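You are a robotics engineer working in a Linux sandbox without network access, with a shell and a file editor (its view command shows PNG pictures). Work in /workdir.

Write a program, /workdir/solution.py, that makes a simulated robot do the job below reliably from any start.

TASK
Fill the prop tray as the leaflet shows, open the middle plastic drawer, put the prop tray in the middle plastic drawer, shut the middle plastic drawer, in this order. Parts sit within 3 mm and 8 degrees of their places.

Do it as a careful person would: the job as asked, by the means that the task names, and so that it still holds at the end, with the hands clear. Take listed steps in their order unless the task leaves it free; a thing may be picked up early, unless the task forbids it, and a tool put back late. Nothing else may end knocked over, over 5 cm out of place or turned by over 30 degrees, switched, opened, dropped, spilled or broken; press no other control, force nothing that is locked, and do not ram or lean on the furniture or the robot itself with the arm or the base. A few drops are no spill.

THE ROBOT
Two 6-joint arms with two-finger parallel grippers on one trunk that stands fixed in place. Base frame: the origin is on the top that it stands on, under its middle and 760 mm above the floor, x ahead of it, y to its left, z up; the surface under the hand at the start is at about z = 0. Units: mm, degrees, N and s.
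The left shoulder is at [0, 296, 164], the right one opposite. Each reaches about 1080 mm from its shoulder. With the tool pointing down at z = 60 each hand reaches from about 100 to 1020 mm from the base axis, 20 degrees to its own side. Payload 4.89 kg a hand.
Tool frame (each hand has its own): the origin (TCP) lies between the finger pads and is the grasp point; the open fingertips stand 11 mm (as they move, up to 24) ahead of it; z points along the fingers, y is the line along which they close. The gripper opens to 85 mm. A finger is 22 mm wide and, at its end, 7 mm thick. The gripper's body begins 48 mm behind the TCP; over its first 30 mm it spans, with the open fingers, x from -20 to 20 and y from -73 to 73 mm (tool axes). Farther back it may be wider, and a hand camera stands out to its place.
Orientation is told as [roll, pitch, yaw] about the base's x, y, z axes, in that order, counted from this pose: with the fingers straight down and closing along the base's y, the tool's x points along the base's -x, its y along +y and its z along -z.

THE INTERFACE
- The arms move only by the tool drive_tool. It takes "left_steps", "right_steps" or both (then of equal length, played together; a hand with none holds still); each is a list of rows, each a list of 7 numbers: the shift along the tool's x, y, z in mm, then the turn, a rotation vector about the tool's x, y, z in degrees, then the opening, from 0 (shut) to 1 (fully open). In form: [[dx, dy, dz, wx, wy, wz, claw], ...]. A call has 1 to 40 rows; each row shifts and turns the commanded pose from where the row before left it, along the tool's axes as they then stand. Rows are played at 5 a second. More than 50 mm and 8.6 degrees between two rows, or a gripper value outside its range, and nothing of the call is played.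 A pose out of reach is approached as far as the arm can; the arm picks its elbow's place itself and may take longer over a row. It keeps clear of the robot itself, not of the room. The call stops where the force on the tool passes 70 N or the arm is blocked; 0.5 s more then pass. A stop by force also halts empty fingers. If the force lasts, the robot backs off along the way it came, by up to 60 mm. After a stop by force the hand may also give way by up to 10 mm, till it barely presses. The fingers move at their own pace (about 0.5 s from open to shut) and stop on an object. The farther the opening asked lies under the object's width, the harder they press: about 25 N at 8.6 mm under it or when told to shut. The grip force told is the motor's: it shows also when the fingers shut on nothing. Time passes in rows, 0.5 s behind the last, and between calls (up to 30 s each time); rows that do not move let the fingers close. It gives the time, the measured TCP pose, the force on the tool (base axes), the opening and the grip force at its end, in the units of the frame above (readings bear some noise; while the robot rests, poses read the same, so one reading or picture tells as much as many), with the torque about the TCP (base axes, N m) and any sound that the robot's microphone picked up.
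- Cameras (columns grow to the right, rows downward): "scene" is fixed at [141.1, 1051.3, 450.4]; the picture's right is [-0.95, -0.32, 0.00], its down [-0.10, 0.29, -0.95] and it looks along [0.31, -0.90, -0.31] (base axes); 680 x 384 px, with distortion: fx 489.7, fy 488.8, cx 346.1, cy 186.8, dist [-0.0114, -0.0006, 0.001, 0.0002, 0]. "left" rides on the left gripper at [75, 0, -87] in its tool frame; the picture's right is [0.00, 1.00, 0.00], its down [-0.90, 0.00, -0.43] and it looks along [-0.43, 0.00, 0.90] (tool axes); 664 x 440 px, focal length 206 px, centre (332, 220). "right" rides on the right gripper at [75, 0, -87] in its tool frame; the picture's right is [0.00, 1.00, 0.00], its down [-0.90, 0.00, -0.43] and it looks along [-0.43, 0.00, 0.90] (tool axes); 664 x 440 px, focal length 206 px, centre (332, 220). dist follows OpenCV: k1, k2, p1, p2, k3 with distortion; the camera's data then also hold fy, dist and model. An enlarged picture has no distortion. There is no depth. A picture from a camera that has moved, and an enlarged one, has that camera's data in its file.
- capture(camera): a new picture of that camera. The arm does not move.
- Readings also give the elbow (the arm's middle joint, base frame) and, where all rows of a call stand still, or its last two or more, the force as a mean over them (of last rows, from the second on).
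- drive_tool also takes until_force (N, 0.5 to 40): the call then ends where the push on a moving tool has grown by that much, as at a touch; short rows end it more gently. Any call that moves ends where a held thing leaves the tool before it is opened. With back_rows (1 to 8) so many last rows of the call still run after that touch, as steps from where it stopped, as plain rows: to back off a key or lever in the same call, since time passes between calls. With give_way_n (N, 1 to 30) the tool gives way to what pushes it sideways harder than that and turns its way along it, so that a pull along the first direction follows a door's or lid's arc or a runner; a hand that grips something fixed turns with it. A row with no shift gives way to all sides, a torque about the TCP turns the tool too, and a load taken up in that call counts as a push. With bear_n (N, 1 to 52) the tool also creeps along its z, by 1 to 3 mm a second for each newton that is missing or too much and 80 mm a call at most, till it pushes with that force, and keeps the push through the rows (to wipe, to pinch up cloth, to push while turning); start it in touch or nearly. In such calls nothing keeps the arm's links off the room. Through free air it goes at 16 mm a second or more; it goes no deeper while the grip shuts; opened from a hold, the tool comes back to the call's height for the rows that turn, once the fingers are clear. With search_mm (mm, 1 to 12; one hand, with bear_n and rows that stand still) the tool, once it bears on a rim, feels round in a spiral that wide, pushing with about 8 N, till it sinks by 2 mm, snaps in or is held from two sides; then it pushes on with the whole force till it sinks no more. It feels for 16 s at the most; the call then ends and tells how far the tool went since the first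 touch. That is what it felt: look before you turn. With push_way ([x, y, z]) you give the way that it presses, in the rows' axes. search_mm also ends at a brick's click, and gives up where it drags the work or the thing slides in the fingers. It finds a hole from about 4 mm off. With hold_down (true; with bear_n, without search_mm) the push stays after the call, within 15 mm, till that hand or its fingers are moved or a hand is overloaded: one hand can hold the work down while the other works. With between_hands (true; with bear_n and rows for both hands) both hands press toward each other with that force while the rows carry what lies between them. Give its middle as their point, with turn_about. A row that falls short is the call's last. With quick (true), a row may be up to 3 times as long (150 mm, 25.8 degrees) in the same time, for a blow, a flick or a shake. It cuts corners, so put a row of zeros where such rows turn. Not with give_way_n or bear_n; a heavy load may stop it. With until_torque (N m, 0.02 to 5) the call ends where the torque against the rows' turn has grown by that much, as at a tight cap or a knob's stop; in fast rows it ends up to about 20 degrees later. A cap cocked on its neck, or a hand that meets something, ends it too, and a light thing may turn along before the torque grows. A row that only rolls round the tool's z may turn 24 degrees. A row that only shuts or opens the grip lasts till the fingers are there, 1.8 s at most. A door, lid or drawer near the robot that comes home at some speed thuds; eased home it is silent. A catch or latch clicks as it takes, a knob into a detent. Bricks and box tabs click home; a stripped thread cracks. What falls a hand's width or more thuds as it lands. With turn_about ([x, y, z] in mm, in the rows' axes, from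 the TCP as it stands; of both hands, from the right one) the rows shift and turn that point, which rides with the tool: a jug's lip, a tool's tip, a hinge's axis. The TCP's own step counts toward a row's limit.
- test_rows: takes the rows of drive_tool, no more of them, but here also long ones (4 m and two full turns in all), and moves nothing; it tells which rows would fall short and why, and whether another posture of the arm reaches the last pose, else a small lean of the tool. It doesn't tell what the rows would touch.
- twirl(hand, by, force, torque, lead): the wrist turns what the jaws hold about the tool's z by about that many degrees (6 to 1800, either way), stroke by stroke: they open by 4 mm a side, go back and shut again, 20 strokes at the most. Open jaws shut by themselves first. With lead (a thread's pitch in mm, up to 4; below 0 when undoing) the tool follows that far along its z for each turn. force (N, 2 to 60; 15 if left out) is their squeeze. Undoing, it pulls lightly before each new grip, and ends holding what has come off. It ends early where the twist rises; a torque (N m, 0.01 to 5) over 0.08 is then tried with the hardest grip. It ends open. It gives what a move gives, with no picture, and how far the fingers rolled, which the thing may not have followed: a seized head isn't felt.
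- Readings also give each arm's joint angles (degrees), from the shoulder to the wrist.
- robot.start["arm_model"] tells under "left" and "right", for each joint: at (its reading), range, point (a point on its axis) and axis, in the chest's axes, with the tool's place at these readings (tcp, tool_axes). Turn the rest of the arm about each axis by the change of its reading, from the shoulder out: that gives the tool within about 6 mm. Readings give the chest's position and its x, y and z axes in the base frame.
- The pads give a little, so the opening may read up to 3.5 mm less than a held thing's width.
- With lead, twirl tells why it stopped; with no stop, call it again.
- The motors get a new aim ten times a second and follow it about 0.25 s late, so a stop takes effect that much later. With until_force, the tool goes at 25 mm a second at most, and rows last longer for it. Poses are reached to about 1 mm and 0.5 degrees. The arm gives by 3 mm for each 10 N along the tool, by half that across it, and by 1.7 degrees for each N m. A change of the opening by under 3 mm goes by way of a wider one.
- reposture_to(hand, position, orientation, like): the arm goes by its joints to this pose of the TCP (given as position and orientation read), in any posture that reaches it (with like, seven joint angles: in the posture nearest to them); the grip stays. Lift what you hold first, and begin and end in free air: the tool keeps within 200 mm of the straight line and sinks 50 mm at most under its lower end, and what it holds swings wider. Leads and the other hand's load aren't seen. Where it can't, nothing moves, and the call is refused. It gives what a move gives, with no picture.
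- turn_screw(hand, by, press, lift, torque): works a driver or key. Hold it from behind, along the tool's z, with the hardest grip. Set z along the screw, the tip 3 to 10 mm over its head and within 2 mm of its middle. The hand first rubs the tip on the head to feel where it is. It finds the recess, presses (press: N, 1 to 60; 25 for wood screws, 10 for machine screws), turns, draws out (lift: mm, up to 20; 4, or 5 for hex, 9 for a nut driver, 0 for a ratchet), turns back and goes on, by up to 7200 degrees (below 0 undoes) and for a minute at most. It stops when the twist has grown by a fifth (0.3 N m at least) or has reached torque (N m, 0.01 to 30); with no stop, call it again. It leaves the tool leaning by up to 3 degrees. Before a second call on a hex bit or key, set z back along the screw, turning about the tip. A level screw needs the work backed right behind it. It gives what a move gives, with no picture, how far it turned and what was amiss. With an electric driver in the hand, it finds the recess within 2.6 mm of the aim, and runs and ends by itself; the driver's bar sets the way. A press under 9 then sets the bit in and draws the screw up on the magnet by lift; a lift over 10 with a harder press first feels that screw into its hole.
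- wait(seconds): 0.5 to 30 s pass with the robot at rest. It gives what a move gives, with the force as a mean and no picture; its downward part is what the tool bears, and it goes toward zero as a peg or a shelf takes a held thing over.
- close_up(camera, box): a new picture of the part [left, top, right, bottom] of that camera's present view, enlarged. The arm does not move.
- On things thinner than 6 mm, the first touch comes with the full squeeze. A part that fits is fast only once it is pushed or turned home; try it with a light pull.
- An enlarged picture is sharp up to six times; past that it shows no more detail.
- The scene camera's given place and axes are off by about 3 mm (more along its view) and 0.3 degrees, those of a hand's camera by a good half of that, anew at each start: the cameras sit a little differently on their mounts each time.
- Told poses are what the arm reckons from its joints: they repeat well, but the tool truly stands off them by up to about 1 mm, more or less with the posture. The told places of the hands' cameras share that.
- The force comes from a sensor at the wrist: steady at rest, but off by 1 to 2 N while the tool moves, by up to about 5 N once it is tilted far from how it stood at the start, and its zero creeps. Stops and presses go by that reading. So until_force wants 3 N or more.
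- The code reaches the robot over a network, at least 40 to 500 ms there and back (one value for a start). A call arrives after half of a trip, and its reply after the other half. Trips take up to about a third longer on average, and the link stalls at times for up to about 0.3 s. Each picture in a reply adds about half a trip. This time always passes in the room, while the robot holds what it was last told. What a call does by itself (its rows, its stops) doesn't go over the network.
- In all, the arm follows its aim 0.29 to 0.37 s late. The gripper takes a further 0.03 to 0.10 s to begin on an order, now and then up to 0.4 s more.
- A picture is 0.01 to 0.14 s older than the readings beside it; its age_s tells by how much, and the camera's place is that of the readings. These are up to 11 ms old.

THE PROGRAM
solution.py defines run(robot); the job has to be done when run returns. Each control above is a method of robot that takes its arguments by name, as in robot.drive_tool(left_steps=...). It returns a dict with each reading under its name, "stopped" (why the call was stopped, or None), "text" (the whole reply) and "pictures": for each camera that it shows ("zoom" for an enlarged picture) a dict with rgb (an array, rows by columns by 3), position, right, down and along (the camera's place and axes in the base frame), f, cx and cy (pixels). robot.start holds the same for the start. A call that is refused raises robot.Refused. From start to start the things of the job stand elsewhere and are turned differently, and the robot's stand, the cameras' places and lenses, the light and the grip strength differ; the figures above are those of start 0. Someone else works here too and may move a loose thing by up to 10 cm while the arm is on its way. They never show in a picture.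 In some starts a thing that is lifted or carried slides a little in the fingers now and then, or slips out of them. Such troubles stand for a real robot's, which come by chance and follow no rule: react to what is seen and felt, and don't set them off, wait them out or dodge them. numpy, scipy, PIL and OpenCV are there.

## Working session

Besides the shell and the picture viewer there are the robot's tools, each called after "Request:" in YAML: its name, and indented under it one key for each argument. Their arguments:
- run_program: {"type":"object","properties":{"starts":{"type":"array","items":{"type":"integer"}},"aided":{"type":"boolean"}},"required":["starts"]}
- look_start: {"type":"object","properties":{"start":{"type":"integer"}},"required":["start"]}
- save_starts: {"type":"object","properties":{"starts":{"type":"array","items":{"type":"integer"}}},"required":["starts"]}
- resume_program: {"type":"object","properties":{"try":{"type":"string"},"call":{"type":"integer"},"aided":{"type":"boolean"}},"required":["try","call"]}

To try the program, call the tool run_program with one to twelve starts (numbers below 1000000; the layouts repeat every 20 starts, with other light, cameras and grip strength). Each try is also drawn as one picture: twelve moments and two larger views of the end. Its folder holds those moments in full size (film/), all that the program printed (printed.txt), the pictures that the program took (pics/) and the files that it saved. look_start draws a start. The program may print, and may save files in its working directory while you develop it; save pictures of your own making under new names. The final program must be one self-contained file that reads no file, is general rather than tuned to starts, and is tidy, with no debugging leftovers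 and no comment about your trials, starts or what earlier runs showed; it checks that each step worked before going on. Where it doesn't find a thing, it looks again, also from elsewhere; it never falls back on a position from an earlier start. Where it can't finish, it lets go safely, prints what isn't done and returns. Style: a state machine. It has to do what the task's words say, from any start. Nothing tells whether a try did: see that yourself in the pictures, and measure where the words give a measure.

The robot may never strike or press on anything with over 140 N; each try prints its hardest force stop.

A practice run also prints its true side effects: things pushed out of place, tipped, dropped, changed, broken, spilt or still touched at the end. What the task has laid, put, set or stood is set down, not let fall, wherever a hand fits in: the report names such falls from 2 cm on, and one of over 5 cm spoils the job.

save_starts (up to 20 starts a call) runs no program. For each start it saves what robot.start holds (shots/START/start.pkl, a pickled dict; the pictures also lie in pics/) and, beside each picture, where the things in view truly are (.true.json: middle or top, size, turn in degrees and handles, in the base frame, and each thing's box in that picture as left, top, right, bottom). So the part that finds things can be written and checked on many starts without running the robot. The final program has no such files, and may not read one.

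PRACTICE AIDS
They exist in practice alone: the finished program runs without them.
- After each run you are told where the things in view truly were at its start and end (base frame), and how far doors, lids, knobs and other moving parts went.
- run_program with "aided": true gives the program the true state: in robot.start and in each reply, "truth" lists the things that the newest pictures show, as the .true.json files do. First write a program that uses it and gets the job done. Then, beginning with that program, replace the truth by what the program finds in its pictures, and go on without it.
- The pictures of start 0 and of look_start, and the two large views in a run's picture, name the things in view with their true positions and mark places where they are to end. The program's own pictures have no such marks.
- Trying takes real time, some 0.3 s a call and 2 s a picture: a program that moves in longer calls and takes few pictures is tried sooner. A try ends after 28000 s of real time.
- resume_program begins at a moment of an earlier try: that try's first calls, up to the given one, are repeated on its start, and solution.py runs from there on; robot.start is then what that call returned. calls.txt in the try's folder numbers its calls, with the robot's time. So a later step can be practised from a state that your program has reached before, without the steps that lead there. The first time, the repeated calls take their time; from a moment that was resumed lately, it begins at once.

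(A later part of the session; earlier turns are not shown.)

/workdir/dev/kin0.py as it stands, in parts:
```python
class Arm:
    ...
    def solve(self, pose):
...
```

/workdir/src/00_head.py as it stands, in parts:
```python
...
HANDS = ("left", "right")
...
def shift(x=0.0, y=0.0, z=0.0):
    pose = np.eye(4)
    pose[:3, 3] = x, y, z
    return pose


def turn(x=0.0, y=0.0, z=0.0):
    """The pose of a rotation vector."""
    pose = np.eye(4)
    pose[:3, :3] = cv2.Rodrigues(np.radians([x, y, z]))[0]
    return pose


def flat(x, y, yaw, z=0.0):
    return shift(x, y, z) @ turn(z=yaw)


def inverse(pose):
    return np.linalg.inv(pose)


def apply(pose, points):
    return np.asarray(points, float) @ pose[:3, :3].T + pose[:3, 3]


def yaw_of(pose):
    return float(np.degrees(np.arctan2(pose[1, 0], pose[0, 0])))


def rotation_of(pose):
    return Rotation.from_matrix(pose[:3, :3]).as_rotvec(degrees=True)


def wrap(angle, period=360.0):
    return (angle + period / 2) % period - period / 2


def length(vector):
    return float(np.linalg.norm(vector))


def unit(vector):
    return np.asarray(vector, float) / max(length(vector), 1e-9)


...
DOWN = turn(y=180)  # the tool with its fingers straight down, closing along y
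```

```bash
cd /workdir
cat > dev/dl.py <<'E'
import pickle,glob,numpy as np
from PIL import Image
def data(s): return pickle.load(open(sorted(glob.glob(f'/workdir/runs/*_start{s}/data.pkl'))[0],'rb'))
def mont(ims,nc,out='/workdir/v/a.png',scale=1):
    ims=[Image.fromarray(np.ascontiguousarray(i)) for i in ims]
    if scale!=1: ims=[i.resize((int(i.width*scale),int(i.height*scale)),Image.LANCZOS) for i in ims]
    w=max(i.width for i in ims); h=max(i.height for i in ims)
    W=Image.new('RGB',(w*nc,h*((len(ims)+nc-1)//nc)))
    for k,i in enumerate(ims): W.paste(i,(w*(k%nc),h*(k//nc)))
    W.save(out)
E
cat > dev/t4.py <<'E'
exec(open('src/00_head.py').read()); exec(open('dev/dl.py').read())
np.set_printoptions(precision=2,suppress=True,linewidth=200)
D,t=data(12)
for k,p in D.items():
    if not any(a in k for a in('s0','tray','rack1')): continue
    h=k.split('_')[0]; d=p['read']
    T=shift(*d[h+'_position']); T[:3,:3]=Rotation.from_euler('xyz',d[h+'_orientation'],degrees=True).as_matrix(); T=T@DOWN
    C=shift(*p['position']); C[:3,:3]=np.c_[p['right'],p['down'],p['along']]
    M=inverse(T)@C
    N=np.eye(4); N[:3,:3]=np.array([[0,1,0],[-.9022,0,-.4313],[-.4313,0,.9022]]).T
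    print(k,M[:3,3],rotation_of(M@inverse(N)),p['f'],p['cx'],p['cy'])
print([x for x in t if 'holder' in x['name']])
E_=data(9)[0]
mont([D[k]['rgb'] for k in ('left_s0','right_s1','right_cabz','right_bar','left_leaf','right_boom','left_rack1','left_fing0')]+[E_[k]['rgb'] for k in ('right_s0','right_lemon','right_carrot','right_pepper')],4,scale=.75)
E
python3 dev/t4.py
```

```text
left_s0 [ 75.15   0.   -88.03] [-0.1   0.15  0.03] 206.0 332.0 220.0
right_s0 [ 74.75  -0.3  -87.53] [-0.01  0.24  0.07] 206.0 332.0 220.0
left_tray0 [ 74.7    0.02 -87.74] [-0.11  0.1   0.05] 411.9 334.0 320.0
left_tray1 [ 74.98   0.12 -87.94] [ 0.03  0.09 -0.01] 288.5 334.8 302.6
left_tray2 [ 75.26  -0.29 -87.74] [0.06 0.03 0.05] 411.9 334.0 320.0
left_rack1 [ 75.3   0.2 -87.8] [ 0.06  0.05 -0.01] 411.9 334.0 222.0
right_tray0 [ 74.69  -0.47 -87.24] [0.04 0.15 0.05] 411.9 332.0 320.0
right_tray1 [ 75.4   -0.36 -87.53] [-0.08  0.11  0.05] 288.5 333.4 305.5
right_tray2 [ 75.3    0.24 -87.33] [0.03 0.04 0.06] 411.9 334.0 320.0
[]
```

View /workdir/v/a.png

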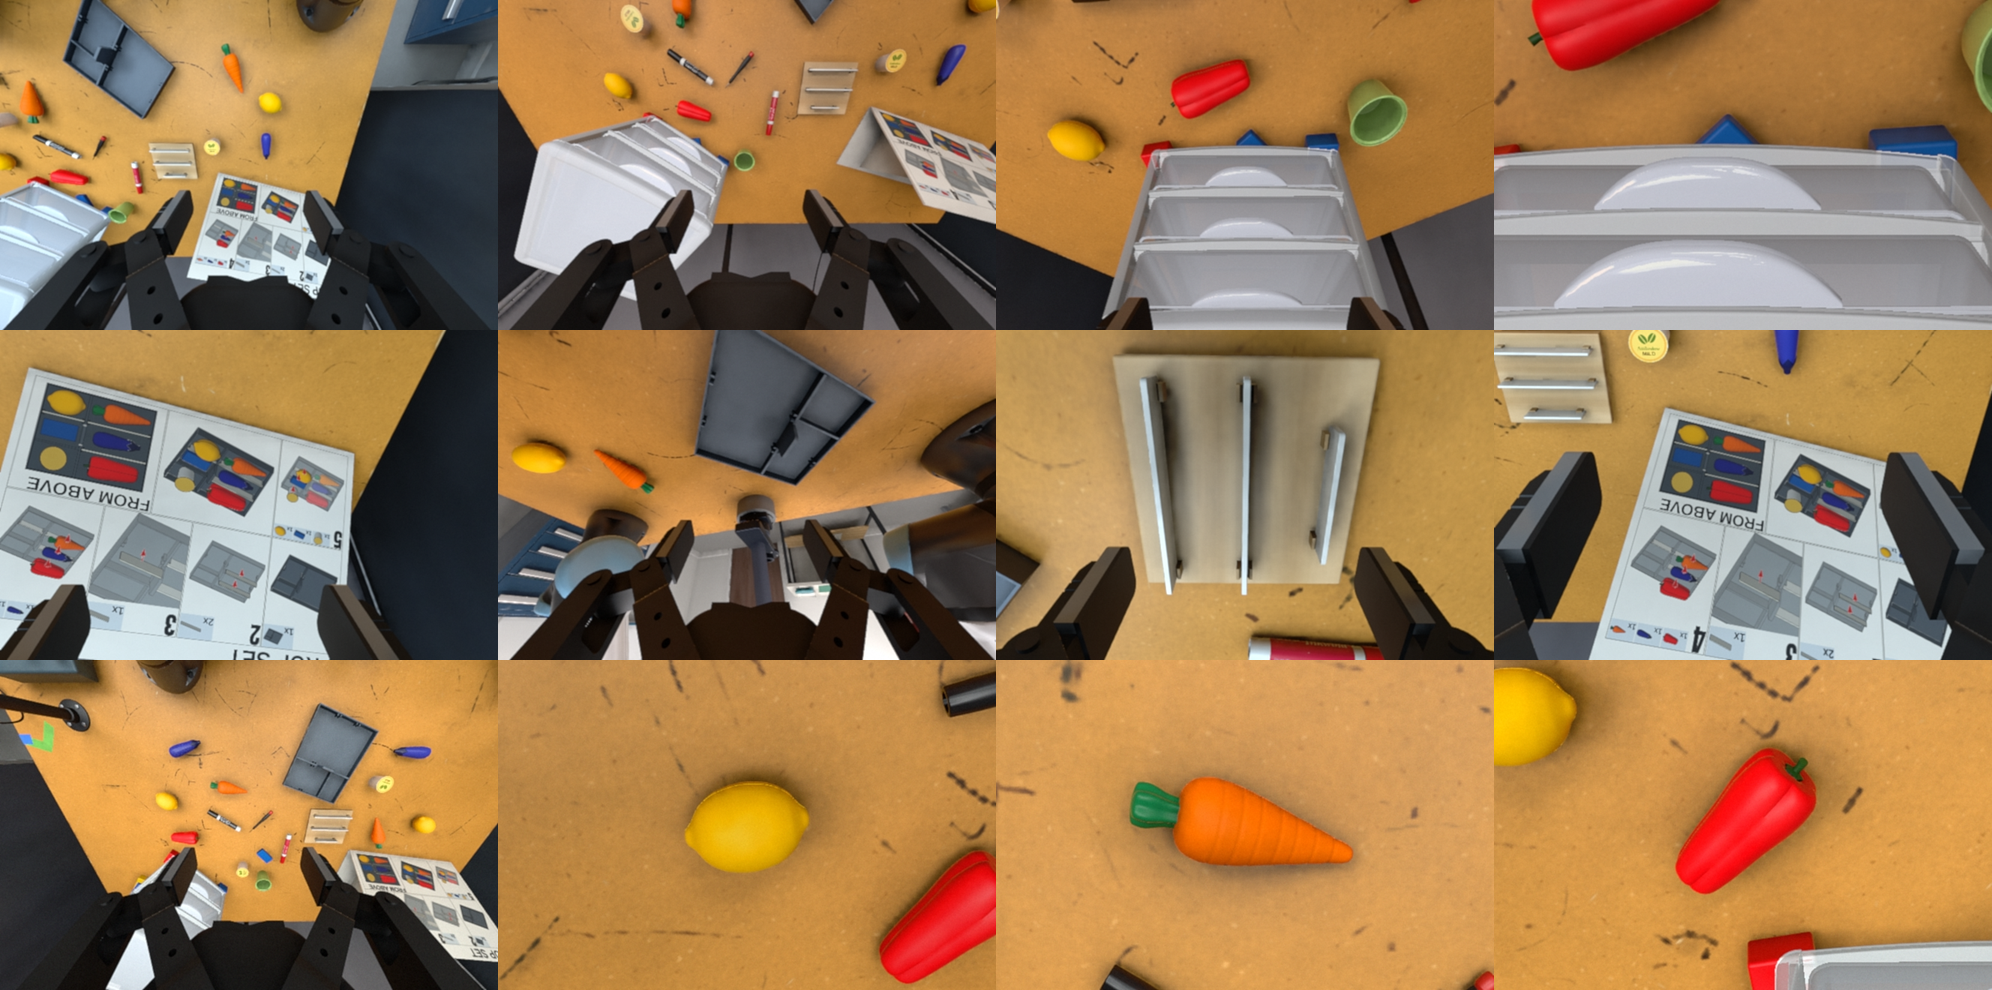

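```bash
cd /workdir; cat > dev/t5.py <<'E'
exec(open('src/00_head.py').read()); exec(open('dev/dl.py').read())
import json,collections
np.set_printoptions(precision=2,suppress=True,linewidth=200)
def proj(p,P):
    d=np.array(P)-p['position']; z=d@p['along']; return p['cx']+p['f']*(d@p['right'])/z, p['cy']+p['f']*(d@p['down'])/z
sets=[]
for s in (9,12,2,11,17,4):
    D,t=data(s); sets+=[(s,k,p,t) for k,p in D.items()]
for s in range(20):
    d=pickle.load(open(f'shots/{s}/start.pkl','rb')); t=json.load(open(f'shots/{s}/pics/000_scene.true.json'))['things']
    sets+=[(s,k,d['pictures'][k],t) for k in HANDS]
S=collections.defaultdict(list)
for s,k,p,T in sets:
    hsv=cv2.cvtColor(cv2.GaussianBlur(p['rgb'].astype(np.float32)/255,(0,0),0.8),cv2.COLOR_RGB2HSV); hsv[...,0]=wrap(hsv[...,0]-120)+120
    m=(abs(hsv[...,0]-35)<10)&(hsv[...,1]>.5)&(hsv[...,2]>.25)
    if m.mean()<.1: continue
    tab=np.median(hsv[m],axis=0); S['table'].append(np.r_[tab,0,1,1])
    for q in (.5,99.5):
        e=np.percentile(hsv[ndimage.binary_erosion(m,iterations=5)],q,axis=0); S[f'table{q}'].append(np.r_[e,e[0]-tab[0],e[1:]/tab[1:]])
    for t in T:
        if 'centre' not in t or 'yaw' not in t: continue
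        F=flat(*t['centre'][:2],t['yaw'],t['centre'][2]); n=t['name']
        pts={'coffee pod':[('lid',(0,18,22)),('lid',(0,-18,22))],'prop tray':[('tray',(-40,0,-26))],'long divider':[('rack',(0,20,-12))]}.get(n,[(n,(0,0,0)),(n,(8,9,0)),(n,(8,-9,0))])
        for n,q in pts:
            u,v=proj(p,apply(F,q)); v0=(v-p['cy'])/p['f']*206+220
            if 3<u<660 and 3<v<436 and v0<240 and abs(u-p['cx'])/p['f']<1 and not (t['centre'][0]>520 and t['centre'][1]<-230):
                e=hsv[int(v),int(u)]; S[n].append(np.r_[e,e[0]-tab[0],e[1:]/tab[1:]])
for n,v in S.items():
    v=np.array(v); print(f'{n:16}',len(v),*[np.percentile(v[:,i],[1,50,99]) for i in range(6)])
E
python3 dev/t5.py
```

```text
table            208 [30.78 33.3  37.51] [0.56 0.68 0.76] [0.48 0.67 0.87] [0. 0. 0.] [1. 1. 1.] [1. 1. 1.]
table0.5         208 [25.57 30.46 35.58] [0.51 0.57 0.68] [0.27 0.41 0.62] [-8.67 -2.62 -1.31] [0.74 0.85 0.93] [0.4  0.65 0.76]
table99.5        208 [33.43 36.81 44.33] [0.68 0.84 1.  ] [0.56 0.79 1.  ] [ 1.2   2.65 12.15] [1.08 1.22 1.63] [1.06 1.16 1.36]
rack             144 [29.13 33.24 41.34] [0.18 0.39 0.5 ] [0.45 0.63 0.82] [-2.85  0.    4.37] [0.27 0.57 0.68] [0.76 0.91 1.1 ]
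short divider    175 [ 28.82  33.37 107.94] [0.01 0.32 0.48] [0.38 0.58 0.86] [-3.21  0.11 71.21] [0.02 0.46 0.66] [0.65 0.84 1.13]
flat wooden bar  84 [207.57 210.83 215.27] [0.63 0.84 0.92] [0.34 0.63 0.85] [174.85 178.08 181.62] [0.92 1.23 1.41] [0.53 0.87 1.01]
toy carrot       223 [22.53 24.95 29.02] [0.78 0.99 1.  ] [0.63 0.89 1.  ] [-10.82  -7.91  -4.77] [1.19 1.42 1.71] [1.03 1.23 1.43]
toy lemon        221 [40.94 44.4  55.11] [0.69 0.99 1.  ] [0.68 0.92 1.  ] [ 9.05 11.56 21.38] [1.1  1.44 1.67] [1.03 1.26 1.39]
lid              132 [35.22 40.62 58.  ] [0.18 0.59 0.72] [0.65 0.92 1.  ] [ 3.56  7.92 22.37] [0.29 0.87 1.11] [1.06 1.25 1.4 ]
tray             65 [178.7  209.99 222.14] [0.03 0.13 0.31] [0.21 0.39 0.6 ] [145.91 176.07 190.51] [0.04 0.19 0.52] [0.41 0.56 0.77]
toy eggplant     199 [234.12 240.05 269.83] [0.37 0.6  0.75] [0.3  0.51 0.77] [197.23 207.58 237.1 ] [0.55 0.88 1.25] [0.47 0.73 0.94]
toy pepper       40 [-1.85 -0.69  0.15] [0.8  0.9  0.97] [0.7  0.88 1.  ] [-35.39 -33.59 -30.01] [1.18 1.27 1.43] [1.04 1.23 1.33]
```

```bash
cd /workdir; cat > dev/leaf.py <<'E'
exec(open('src/00_head.py').read()); exec(open('dev/dl.py').read())
np.set_printoptions(precision=1,suppress=True,linewidth=220)
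def rectify(rgb,quad,K=6):
    # quad: image corners for tray (-x,+y),(+x,+y),(+x,-y),(-x,-y)
    dst=np.float32([[10,10],[222,10],[222,186],[10,186]])*K-0.5
    quad=np.float32(quad)
    for it in range(4):
        Hm=cv2.getPerspectiveTransform(quad,dst); w=cv2.warpPerspective(rgb,Hm,(232*K,196*K),flags=cv2.INTER_CUBIC)
        g=cv2.GaussianBlur(w.astype(np.float32).mean(2),(0,0),2); lines=[]
        for i in range(4):
            a,b=dst[i],dst[(i+1)%4]; t=unit(b-a); n=np.array([t[1],-t[0]]); pts=[]
            for f in np.linspace(.1,.9,40):
                s=np.arange(-5*K,5*K,.25); P=a+(b-a)*f+s[:,None]*n
                pr=ndimage.map_coordinates(g,P[:,::-1].T,order=1); pts.append(P[np.argmax(ndimage.gaussian_filter1d(pr,6,order=1))])
            l=cv2.fitLine(np.float32(pts),cv2.DIST_HUBER,0,.01,.01).ravel(); lines.append(np.cross([l[2],l[3],1],[l[2]+l[0]*100,l[3]+l[1]*100,1]))
        c=np.array([np.cross(lines[i-1],lines[i]) for i in range(4)]); c=c[:,:2]/c[:,2:]
        quad=cv2.perspectiveTransform(c[None],np.linalg.inv(Hm))[0].astype(np.float32)
    return w
def measure(w,K=6,prof=False):
    hsv=cv2.cvtColor(cv2.GaussianBlur(w.astype(np.float32)/255,(0,0),1.5),cv2.COLOR_RGB2HSV)
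    C=hsv[...,1]*hsv[...,2]
    X,Y=np.meshgrid((np.arange(232*K)+.5)/K-116,98-(np.arange(196*K)+.5)/K); out=[]
    for n,(x0,x1,y) in dict(pepper=(-103,21,58),egg=(-103,21,0),carrot=(-103,21,-58),pod=(25,103,58),bar=(25,103,0),lemon=(25,103,-58)).items():
        m=(hsv[...,1]>(.42 if n!='egg' else 0.05))&(X>x0)&(X<x1)&(abs(Y-y)<27)
        if n=='egg': m&=(abs(hsv[...,0]-270)<60)
        m=ndimage.binary_closing(ndimage.binary_opening(m,iterations=4),iterations=12); l,k=ndimage.label(m); m=l==1+np.argmax(np.bincount(l[l>0])[1:])
        out.append(f'{n} x {X[m].min():.1f}..{X[m].max():.1f} c {(X[m].min()+X[m].max())/2:.1f} y {(Y[m].min()+Y[m].max())/2:.1f}')
    print(' | '.join(out))
if __name__=='__main__':
    p=pickle.load(open('runs/002_start8/leaf_above.pkl','rb'))
    w=rectify(p['rgb'],[(207,120),(408,53),(477,239),(281,327)]); measure(w)
    w2=rectify(data(12)[0]['left_leaf']['rgb'],np.array([(151,161),(25,148),(48,53),(158,78)])/.75); measure(w2)
    mont([w],1,scale=.75)
E
python3 dev/leaf.py
```

```text
pepper x -91.8..8.8 c -41.5 y 57.2 | egg x -85.8..5.2 c -40.2 y -0.1 | carrot x -97.8..16.4 c -40.7 y -57.2 | pod x 40.2..87.2 c 63.8 y 57.2 | bar x 33.8..95.8 c 64.8 y 0.0 | lemon x 28.1..100.1 c 64.1 y -57.2
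pepper x -75.2..15.1 c -30.1 y 57.6 | egg x -80.1..16.1 c -32.0 y 3.7 | carrot x -97.9..20.9 c -38.5 y -55.4 | pod x 51.1..89.6 c 70.3 y 52.2 | bar x 39.9..98.4 c 69.2 y 0.2 | lemon x 33.8..100.4 c 67.1 y -57.2
```

View /workdir/v/a.png

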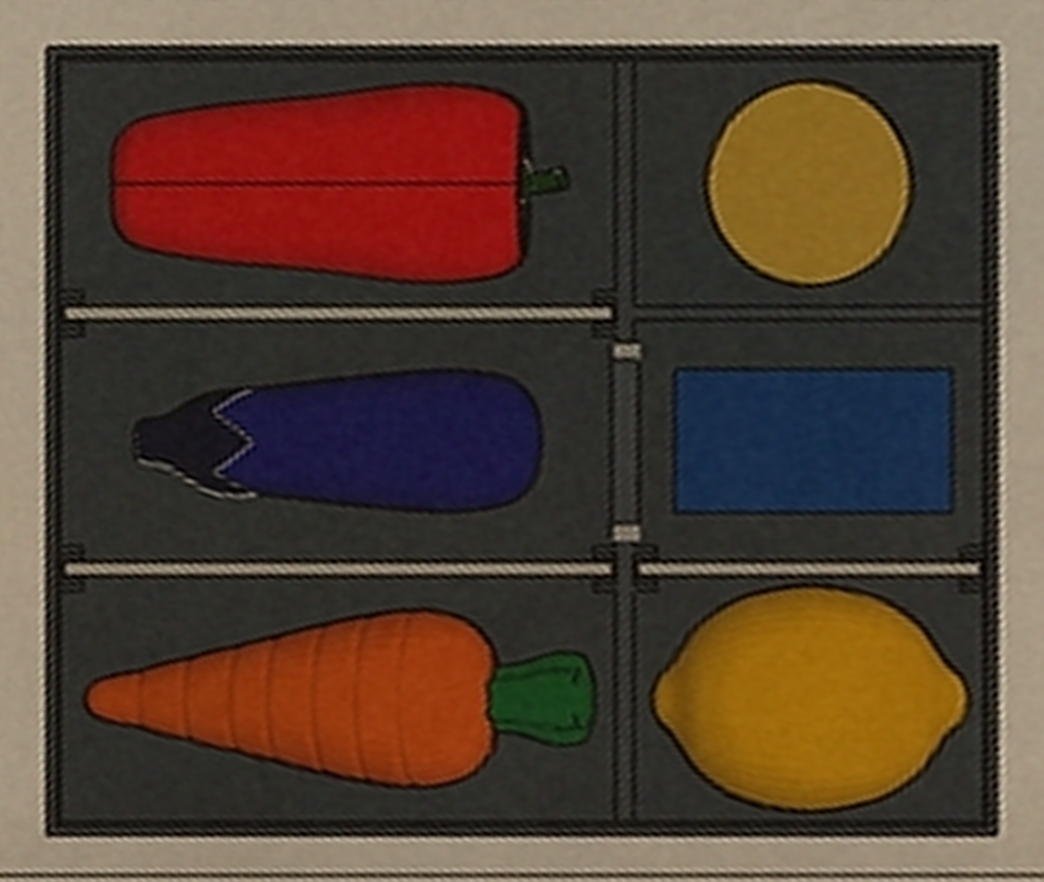

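```bash
cd /workdir
cat > dev/t6.py <<'E'
__name__='x'
exec(open('dev/leaf.py').read())
p=pickle.load(open('runs/002_start8/leaf_above.pkl','rb'))
w=rectify(p['rgb'],[(207,120),(408,53),(477,239),(281,327)]); K=6
hsv=cv2.cvtColor(cv2.GaussianBlur(w.astype(np.float32)/255,(0,0),1.5),cv2.COLOR_RGB2HSV)
X,Y=np.meshgrid((np.arange(232*K)+.5)/K-116,98-(np.arange(196*K)+.5)/K)
for n,(x0,x1,y,c) in dict(pepper=(-103,21,58,-40.8),egg=(-103,21,0,-41.2),carrot=(-103,21,-58,-40.7),lemon=(25,103,-58,64.1)).items():
    m=(hsv[...,1]>(.5 if n!='egg' else 0.05))&(X>x0)&(X<x1)&(abs(Y-y)<26.5)
    if n=='egg': m&=(abs(hsv[...,0]-270)<60)
    m=ndimage.binary_closing(ndimage.binary_opening(m,iterations=4),iterations=12)
    r=m.sum(0)/K/2; xs=X[0]-c; a,b=xs[r>0][[0,-1]]
    print(n,[(round(float(x),1),round(float(np.interp(x,xs,r)),1)) for x in [a,a+1,a+2.5,a+4.5,a+7,*np.linspace(a+10,b-10,11),b-7,b-4.5,b-2.5,b-1,b]])
E
python3 dev/t6.py
```

```text
pepper [(-50.8, 1.3), (-49.8, 9.7), (-48.3, 11.8), (-46.3, 13.6), (-43.8, 14.7), (-40.8, 15.5), (-33.0, 16.9), (-25.2, 17.9), (-17.4, 18.7), (-9.6, 19.3), (-1.9, 20.0), (5.9, 21.2), (13.7, 22.2), (21.5, 22.5), (29.3, 22.1), (37.0, 20.3), (40.0, 18.4), (42.5, 0.0), (44.5, 0.8), (46.0, 1.1), (47.0, 0.2)]
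egg [(-44.5, 0.3), (-43.5, 2.8), (-42.0, 3.9), (-40.0, 4.2), (-37.5, 4.3), (-34.5, 6.3), (-27.4, 9.6), (-20.3, 11.2), (-13.2, 12.6), (-6.1, 13.4), (1.0, 14.2), (8.0, 15.0), (15.1, 15.6), (22.2, 16.0), (29.4, 15.8), (36.5, 14.8), (39.5, 13.9), (42.0, 12.1), (44.0, 9.8), (45.5, 5.8), (46.5, 0.1)]
carrot [(-56.9, 0.6), (-55.9, 2.8), (-54.4, 4.2), (-52.4, 5.1), (-49.9, 5.7), (-46.9, 6.3), (-37.5, 8.7), (-28.1, 11.0), (-18.7, 13.2), (-9.3, 15.5), (0.0, 17.8), (9.4, 19.4), (18.8, 20.2), (28.2, 18.1), (37.6, 6.1), (47.0, 8.5), (50.0, 9.8), (52.5, 8.7), (54.5, 4.8), (56.0, 2.2), (57.0, 0.1)]
lemon [(-35.8, 0.3), (-34.8, 3.9), (-33.3, 6.2), (-31.3, 8.3), (-28.8, 12.0), (-25.8, 16.1), (-20.7, 20.1), (-15.5, 22.8), (-10.3, 24.4), (-5.1, 25.2), (0.1, 25.6), (5.3, 25.2), (10.4, 24.4), (15.6, 22.8), (20.8, 19.9), (26.0, 15.6), (29.0, 11.2), (31.5, 8.0), (33.5, 6.1), (35.0, 4.0), (36.0, 0.1)]
```

```bash
cd /workdir; cat > src/10_shapes.py <<'E'
# ---------------------------------------------------------------- the things of the job

def box(xs, ys, zs):
    return np.array(list(itertools.product(xs, ys, zs)), float)


def block(long, wide, high):
    return box((-long / 2, long / 2), (-wide / 2, wide / 2), (-high / 2, high / 2))


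def lathe(*profile):
    """Points on a body turned about its x axis, from (x, radius) pairs."""
    angles = np.linspace(0, 2 * np.pi, 36, endpoint=False)
    return np.array([(x, r * np.cos(a), r * np.sin(a)) for x, r in profile for a in angles])


def upright(*profile):
    """Points on a body turned about its z axis, from (z, radius) pairs."""
    return lathe(*profile)[:, [1, 2, 0]]


@dataclass(frozen=True, eq=False)
class Kind:
    """A kind of thing.  Its frame sits in its middle, with x along it and z up."""
    name: str
    size: tuple
    paint: str           # the colour class that shows it (see View.paint)
    hulls: tuple         # convex pieces that make up its outline
    period: float = 360  # it looks the same after a turn by this much about z
    grip_x: float = 0.0  # where along it the fingers take it
    grip_z: float = 0.0  # how high over its middle the fingertips end
    width: float = 0.0   # its width there

    @property
    def points(self):
        return np.vstack(self.hulls)


TRAY = Kind("prop tray", (212, 176, 26), "slate", (box((-106, 106), (-88, 88), (0, 26)),))
LONG = Kind("long divider", (123, 3, 20), "white", (block(123, 3, 20),), 180, 0, -3, 3)
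SHORT = Kind("short divider", (77, 3, 20), "white", (block(77, 3, 20),), 180, 0, -3, 3)
PEPPER = Kind("pepper", (102, 45, 45), "red", (
    lathe((-51, 4), (-50, 9), (-48.3, 11.8), (-46, 13.7), (-41, 15.5), (-33, 16.9), (-17, 18.7), (-2, 20)),
    lathe((-2, 20), (14, 22.2), (21.5, 22.5), (29, 22.1), (37, 20.3), (40, 18.4), (42, 14))),
    360, 8, -3, 43)
EGGPLANT = Kind("eggplant", (91, 32, 31.4), "violet", (
    lathe((-45.5, 1), (-44.5, 5.8), (-43, 9.8), (-41, 12.1), (-38.5, 13.9), (-35, 14.8), (-28, 15.8),
          (-21, 16), (-14, 15.6), (0, 14.2), (14, 12.6), (21, 11.8), (28, 10), (35, 6.8), (38, 4.8)),
    lathe((38, 4.8), (44, 4), (45.5, 2.5))),
    360, -8, -8, 31)
CARROT = Kind("carrot", (114, 40, 40), "carrot", (
    lathe((-57, 0.6), (-56, 2.6), (-54.4, 4), (-52, 4.9), (-47, 6.1), (-9, 15.4), (0, 17.6), (9, 19.2),
          (19, 20), (24, 19.4), (28, 17.8), (32, 14), (34, 10)),
    lathe((34, 6), (40, 6.6), (50, 9.8), (54, 9.4), (57, 5))),
    360, 10, -6, 39)
LEMON = Kind("lemon", (70, 51, 51), "yellow", (
    lathe((-31, 7.8), (-28.5, 12), (-25.5, 15.8), (-20.5, 19.9), (-15.5, 22.6), (-10, 24.3), (-5, 25.1),
          (0, 25.4), (5, 25.1), (10, 24.3), (15.5, 22.6), (20.5, 19.9), (25.5, 15.8), (28.5, 12), (31, 7.8)),
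    lathe((-35, 1), (-34.3, 3.8), (-33, 5.8), (-31, 7.8), (31, 7.8), (33, 5.8), (34.3, 3.8), (35, 1))),
    180, 0, -4, 51)
BAR = Kind("wooden bar", (62, 32, 15), "blue", (block(62, 32, 15),), 180, 0, -3, 32)
POD = Kind("coffee pod", (46, 46, 44), "lid", (upright((22, 23)),), 1, 0, 4, 44)

FULL_GAP = 85.0


def tip_reach(gap):
    """How far the fingertips stand ahead of the TCP: they swing forward as they close."""
    return np.sqrt(57.5 ** 2 - (gap / 2 - 5.5) ** 2) - 33


def finger_pads(gap):
    tip = tip_reach(gap)
    return tuple(box((-11, 11), (side * gap / 2, side * (gap / 2 + 7.5)), (tip - 37.5, tip)) for side in (-1, 1))


E
cat > src/20_vision.py <<'E'
# ---------------------------------------------------------------- pictures

MOUNT = shift(75, 0, -87.5) @ turn(y=-25.5) @ turn(z=90)  # a hand camera in its tool's frame
LENS_F, LENS_CENTRE = 206.0, np.array([332.0, 220.0])


def between(values, low, high):
    return (values > low) & (values < high)


class View:
    """A picture from a hand camera; `mount` is where that camera truly sits on the tool."""

    def __init__(self, picture, mount=MOUNT, gap=FULL_GAP):
        told = shift(*picture["position"])
        told[:3, :3] = np.column_stack([picture["right"], picture["down"], picture["along"]])
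        self.tool = told @ inverse(MOUNT)
        self.pose = self.tool @ mount
        self.f = picture["f"]
        self.centre = np.array([picture["cx"], picture["cy"]]) - 0.5
        self.rgb = cv2.GaussianBlur(np.asarray(picture["rgb"], np.float32) / 255, (0, 0), 0.8)
        self.shape = self.rgb.shape[:2]
        self.open = ~self._gripper_mask(gap)
        self._paints = self._classify()

    def project(self, points):
        local = apply(inverse(self.pose), points)
        return self.centre + self.f * local[..., :2] / np.maximum(local[..., 2:], 1.0)

    def lift(self, pixels, z):
        """Where the rays of these pixels meet the level z."""
        slopes = (np.asarray(pixels, float) - self.centre) / self.f
        rays = slopes @ self.pose[:3, :2].T + self.pose[:3, 2]
        return self.pose[:3, 3] + rays * (z - self.pose[2, 3]) / np.minimum(rays[..., 2:], -1e-3)

    def sample(self, image, pixels):
        """Values of an image at an (n, m, 2) or (n, 2) array of pixels; zero outside it."""
        grid = np.asarray(pixels, np.float32)
        if grid.ndim == 2:
            return ndimage.map_coordinates(np.asarray(image, np.float32), grid.T[::-1], order=1)
        return cv2.remap(np.asarray(image, np.float32), grid, None, cv2.INTER_LINEAR)

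    def cover(self, hulls, pose=np.eye(4), grow=0):
        """The pixels that these convex pieces cover."""
        mask = np.zeros(self.shape, np.uint8)
        for hull in hulls:
            corners = np.clip(self.project(apply(pose, hull)), -2e4, 2e4)
            polygon = cv2.convexHull(np.round(corners).astype(np.int32))
            cv2.fillConvexPoly(mask, polygon, 1)
            if grow:
                cv2.polylines(mask, [polygon], True, 1, 2 * int(grow) + 1)
        return mask > 0

    def paint(self, name):
        return self._paints[name]

    def _gripper_mask(self, gap):
        tip, half = tip_reach(gap), gap / 2
        back = np.vstack([box((-8, 8), (half, half + 13), (tip - 14,)), box((-12, 12), (half, half + 17), (tip - 38,))])
        links = np.vstack([box((-20, 20), (half, half + 34), (tip - 39,)), box((-20, 20), (8, 75), (-70,))])
        pieces = [*finger_pads(gap), back, links, back * (1, -1, 1), links * (1, -1, 1),
                  box((-20, 25), (-40, 40), (-54, -70))]
        return self.cover(pieces, self.tool, 2 + self.f / 150)

    def _classify(self):
        """Colour classes, judged against the table top nearby, since light and cameras differ."""
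        hue, sat, val = cv2.split(cv2.cvtColor(self.rgb, cv2.COLOR_RGB2HSV))
        hue = wrap(hue - 140) + 140
        plain = between(hue, 28.5, 40) & between(sat, 0.5, 0.86) & (val > 0.25) & self.open
        d_hue, d_sat, d_val = (hue - self._local_mean(hue, plain, 33.5), sat - self._local_mean(sat, plain, 0.68),
                               val / self._local_mean(val, plain, 0.67))
        d_hue = np.where((val > 0.97) & (d_hue > 0), np.maximum(d_hue - 4, 0), d_hue)
        green = between(hue, 62, 175) & (sat > 0.3) & (val > 0.06)
        orange = between(d_hue, -20, -4.5) & (sat > 0.76) & (d_val > 0.4)
        self.blueness = np.log(self.rgb[..., 2] + 0.08)
        return {
            "table": between(d_hue, -6.5, 6) & (d_sat > -0.2) & (d_val > 0.25) & ~orange,
            "green": green,
            "orange": orange,
            "carrot": orange | green,
            "red": between(hue, -18, 13) & (sat > 0.55) & (d_val > 0.25),
            "yellow": between(d_hue, 5, 28) & (sat > 0.8) & (d_val > 0.45),
            "lid": between(d_hue, 2.5, 70) & between(sat, 0.25, 0.8) & (d_val > 1.06),
            "blue": between(hue, 195, 224) & (sat > 0.55) & (d_val > 0.12),
            "violet": between(hue, 226, 300) & (sat > 0.3) & (val > 0.04),
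            "slate": (d_val < 0.92) & ((sat < 0.36) | (between(hue, 160, 226) & (sat < 0.55))),
            "wood": between(d_sat, -0.55, -0.16) & between(d_val, 0.6, 1.25) & between(hue, 10, 70),
            "white": (sat < 0.3) & (d_val > 0.62),
            "finger": (d_val < 0.35) | ((d_sat < -0.18) & (d_val < 0.85)),
        }

    def _local_mean(self, channel, where, usual):
        def spread(image):
            return cv2.GaussianBlur(cv2.resize(image, (83, 55), interpolation=cv2.INTER_AREA), (0, 0), self.f / 50)
        weight = where.astype(np.float32)
        typical = np.median(channel[where]) if where.sum() > 500 else usual
        mean = (spread(channel * weight) + 0.02 * typical) / (spread(weight) + 0.02)
        return cv2.resize(mean.astype(np.float32), self.shape[::-1])


# ---------------------------------------------------------------- fitting outlines

@dataclass
class Fit:
    pose: np.ndarray
    support: float  # the share of the visible outline that lies on an edge in the pictures
    seen: float     # the share of the outline that is visible


def outline(view, hulls, pose, spacing=2.0):
    """Points on the outline of convex pieces, with the outward normals in the picture."""
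    polygons, found = [], []
    for hull in hulls:
        points = apply(pose, hull)
        pixels = view.project(points)
        order = cv2.convexHull(pixels.astype(np.float32), returnPoints=False).ravel()
        points, pixels = points[order], pixels[order]
        sides = np.roll(pixels, -1, axis=0) - pixels
        spans = np.linalg.norm(sides, axis=1) + 1e-9
        normals = sides[:, ::-1] * (1, -1) / spans[:, None]
        ends = np.cumsum(spans)
        step = max(spacing * view.f / length(points.mean(0) - view.pose[:3, 3]), 1.5, ends[-1] / 600)
        marks = np.arange(step / 2, ends[-1], step)
        side = np.searchsorted(ends, marks)
        share = 1 - (ends[side] - marks) / spans[side]
        found.append((points[side] + share[:, None] * (np.roll(points, -1, axis=0) - points)[side], normals[side]))
        polygons.append((normals, np.sum(normals * pixels, axis=1)))
    kept = []
    for index, (points, normals) in enumerate(found):
        beside = view.project(points) + 0.3 * normals
        free = np.ones(len(points), bool)
        for walls, offsets in polygons[:index] + polygons[index + 1:]:
            free &= (beside @ walls.T - offsets).max(axis=1, initial=-1) > 0
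        kept.append((points[free], normals[free]))
    return np.vstack([k[0] for k in kept]), np.vstack([k[1] for k in kept])


def peak_of(curves):
    """Where each row has its highest point, finer than a sample."""
    rows = np.arange(len(curves))
    best = 1 + np.argmax(curves[:, 1:-1], axis=1)
    before, at, after = (curves[rows, best + k] for k in (-1, 0, 1))
    return best + np.clip(0.5 * (after - before) / np.maximum(2 * at - before - after, 1e-9), -0.5, 0.5)


def find_edges(view, paint, pixels, normals, reach):
    """How far along each normal the paint ends, in pixels, and whether it does so within reach."""
    steps = np.arange(-np.ceil(reach) - 5, np.ceil(reach) + 5.1, 0.5)
    lines = pixels[:, None] + steps[:, None] * normals[:, None]
    rows = np.arange(len(pixels))
    nearness = np.clip(1 - 0.4 * (steps / reach) ** 2, 0, None) * (np.abs(steps) < reach + 1)
    if paint == "ridge":
        fall = -ndimage.gaussian_filter1d(view.sample(view.blueness, lines), 1.2, axis=1, order=1)
        return steps[0] + peak_of(fall * nearness) / 2, (fall * nearness).max(axis=1) > 0.008
    fall = -ndimage.gaussian_filter1d(view.sample(view.paint(paint), lines), 4, axis=1, order=1, mode="nearest")
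    rough = np.argmax(fall * nearness, axis=1)
    change = np.linalg.norm(ndimage.gaussian_filter1d(view.sample(view.rgb, lines), 1.2, axis=1, order=1), axis=2)
    window = np.exp(-((steps - steps[rough][:, None]) / 3.5) ** 4)
    return steps[0] + peak_of(change * window) / 2, fall[rows, rough] > 0.05


ON_TABLE = (30, 30, 0, 0, 0, 30)  # how far a pose may be off: along, then about its own x, y and z


def fit_outline(views, hulls, paint, start, slack=ON_TABLE, reach=8.0, hidden=None, within=0.8):
    """Move a shape from its start pose until its outline lies on the edges in the views."""
    scale = np.array(slack, float) * (1, 1, 1, *np.radians([1, 1, 1]))
    usable = [view.open if hidden is None else view.open & ~view.cover(hidden, grow=4) for view in views]
    pose, total, support, seen = start, np.zeros(6), 0.0, 0.0
    for span in np.geomspace(reach, 1.5 * within, 5).repeat(2):
        slopes, misses, weights, good, visible, count = [], [], [], 0, 0, 0
        for view, mask in zip(views, usable):
            points, normals = outline(view, hulls, pose)
            pixels = view.project(points)
            count += len(points)
            keep = np.minimum(view.sample(mask, pixels - 4 * normals), view.sample(mask, pixels + 4 * normals)) > 0.99
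            if not keep.any():
                continue
            points, normals, pixels = points[keep], normals[keep], pixels[keep]
            local = apply(inverse(view.pose), points)
            grain = np.maximum(local[:, 2], 20) / view.f
            offsets, found = find_edges(view, paint, pixels, normals, max(span / np.median(grain), 2.5))
            found &= view.sample(mask, pixels + (offsets[:, None] + 2) * normals) > 0.99
            outward = np.column_stack([normals, -np.sum(normals * local[:, :2], axis=1) / (grain * view.f)])
            outward = outward @ view.pose[:3, :3].T @ pose[:3, :3]
            miss = offsets * grain
            slopes.append(np.hstack([outward, np.cross(apply(inverse(pose), points), outward)]) * scale)
            misses.append(miss)
            weights.append(found / (1 + (miss / np.maximum(span / 3, 0.7 * grain)) ** 2) ** 2 / (0.3 + grain ** 2))
            good += np.sum(found & (np.abs(miss) < np.maximum(within, 1.2 * grain)))
            visible += len(points)
        if visible < 8:
            return Fit(pose, 0.0, 0.0)
        slopes, misses, weights = np.vstack(slopes), np.hstack(misses), np.hstack(weights)
        step = np.linalg.solve((slopes.T * weights) @ slopes + np.eye(6), (slopes.T * weights) @ misses - total)
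        total += step
        pose = pose @ shift(*(step * scale)[:3]) @ turn(*np.degrees(step * scale)[3:])
        support, seen = good / visible, visible / count
    return Fit(pose, float(support), float(seen))


E
cat > dev/vz.py <<'E'
import glob as _g
for _f in sorted(_g.glob('/workdir/src/*.py')): exec(compile(open(_f).read(),_f,'exec'))
exec(open('/workdir/dev/dl.py').read())
np.set_printoptions(precision=2,suppress=True,linewidth=220)
def draw(view,items,img=None):
    img=(view.rgb*255).astype(np.uint8).copy() if img is None else img
    for hulls,pose in items:
        pts,_=outline(view,hulls,pose,1.0)
        for u,v in np.round(view.project(pts)).astype(int):
            if 0<=u<img.shape[1] and 0<=v<img.shape[0]: img[v,u]=(0,255,255)
    return img
def tpose(t,z=None): return flat(*t['centre'][:2],t['yaw'],t['centre'][2] if z is None else z)
def six(T): return np.r_[T[:3,3],rotation_of(T)]
STARTS=sorted({int(f.split('start')[1].split('/')[0]) for f in _g.glob('/workdir/runs/*_start*/data.pkl')})
E
cat > dev/t7.py <<'E'
exec(open('dev/vz.py').read())
import time
ims=[]
for s in STARTS:
    D,T=data(s); t=[x for x in T if x['name']=='prop tray'][0]
    for h in HANDS:
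        v=View(D[h+'_fing1']); v.open[:]=True; v.open[int(v.project(apply(v.tool,(0,0,-12)))[1]):]=False
        f=fit_outline([v],finger_pads(85),'finger',v.tool,(3,3,3,0,0,.3),5)
        mount=inverse(f.pose)@v.pose
        o=[]
        for k in range(3):
            w=View(D[f'{h}_tray{k}'],mount); g=fit_outline([w],TRAY.hulls,'slate',tpose(t,0),(30,30,5,0,0,30))
            o.append(np.r_[g.pose[:3,3]-tpose(t,0)[:3,3],wrap(yaw_of(g.pose)-t['yaw']),g.support])
        print(s,h,six(inverse(v.tool)@f.pose)[[0,1,2,5]],round(f.support,2),*o)
        if s==9 and h=='right' or s==4 and h=='left':
            ims+=[draw(v,[(finger_pads(85),f.pose)]),draw(w,[(TRAY.hulls,g.pose)])//np.where(w.open,1,2)[...,None].astype(np.uint8)]
mont(ims,2)
E
python3 dev/t7.py
```

```text
2 left [ 2.72 -1.62  0.11 -0.05] 0.36 [ 2.62  1.22 -4.08  0.32  0.88] [ 2.25 -2.7  -4.36  0.3   0.87] [-2.12 -2.47 -4.49  0.29  0.73]
2 right [-0.08 -0.26 -1.51 -0.01] 0.34 [ 0.01  0.8  -4.13  0.56  0.93] [ 0.77  0.42 -4.22  0.6   0.97] [ 1.45  1.11 -6.13  0.6   0.89]
4 left [ 2.41 -1.11 -1.05  0.02] 0.43 [ 0.75  0.81 -4.15 -0.04  0.89] [ 0.87  0.32 -4.28 -0.03  0.91] [ 0.27  0.43 -4.38 -0.02  0.79]
4 right [ 1.03 -0.81  0.96 -0.06] 0.46 [ 3.89 -1.98 -4.6   0.1   0.86] [ 3.49  2.54 -4.82  0.1   0.89] [-1.63  2.79 -4.59  0.08  0.78]
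9 left [ 1.1   0.49 -1.5  -0.09] 0.46 [-1.06 -0.15 -3.99 -0.06  0.98] [-0.74  1.35 -4.62 -0.02  0.8 ] [ 1.07  0.91 -4.06 -0.04  0.76]
9 right [-1.38 -0.18  3.43 -0.03] 0.41 [-0.8  -0.59 -5.3   0.11  0.93] [-0.64 -0.37 -4.86  0.19  0.95] [-0.71 -0.18 -5.16  0.11  0.86]
11 left [ 2.93 -0.19 -2.66 -0.05] 0.51 [ 1.43  2.89 -4.23 -0.26  0.86] [ 1.93 -1.39 -4.48 -0.26  0.84] [-2.04 -1.3  -6.69 -0.3   0.89]
11 right [-0.19 -0.13  0.77  0.03] 0.49 [-0.14 -0.74 -4.38 -0.23  0.96] [-0.14 -0.44 -4.45 -0.2   0.88] [ 0.01 -1.23 -7.   -0.22  0.94]
12 left [ 3.54 -0.53 -3.88 -0.01] 0.48 [ 2.47  2.23 -3.9  -0.37  1.  ] [ 2.76 -1.89 -4.01 -0.36  0.98] [-1.46 -2.07 -4.22 -0.36  0.95]
12 right [ 3.2   1.17 -2.37 -0.02] 0.46 [ 1.54 -3.64 -5.16 -0.36  0.89] [ 2.04  1.36 -4.89 -0.41  0.96] [-2.19  2.56 -5.11 -0.43  0.75]
17 left [ 2.65 -0.45  0.44 -0.04] 0.44 [ 2.46  2.89 -4.4   0.17  0.86] [ 1.21 -1.51 -5.47  0.11  0.95] [-2.81 -0.93 -6.84  0.17  0.97]
17 right [ 0.52  0.22 -1.14  0.01] 0.45 [ 0.77  1.57 -4.69  0.21  0.91] [ 0.09  1.15 -5.29  0.3   0.96] [ 0.16  0.52 -6.93  0.25  0.92]
```

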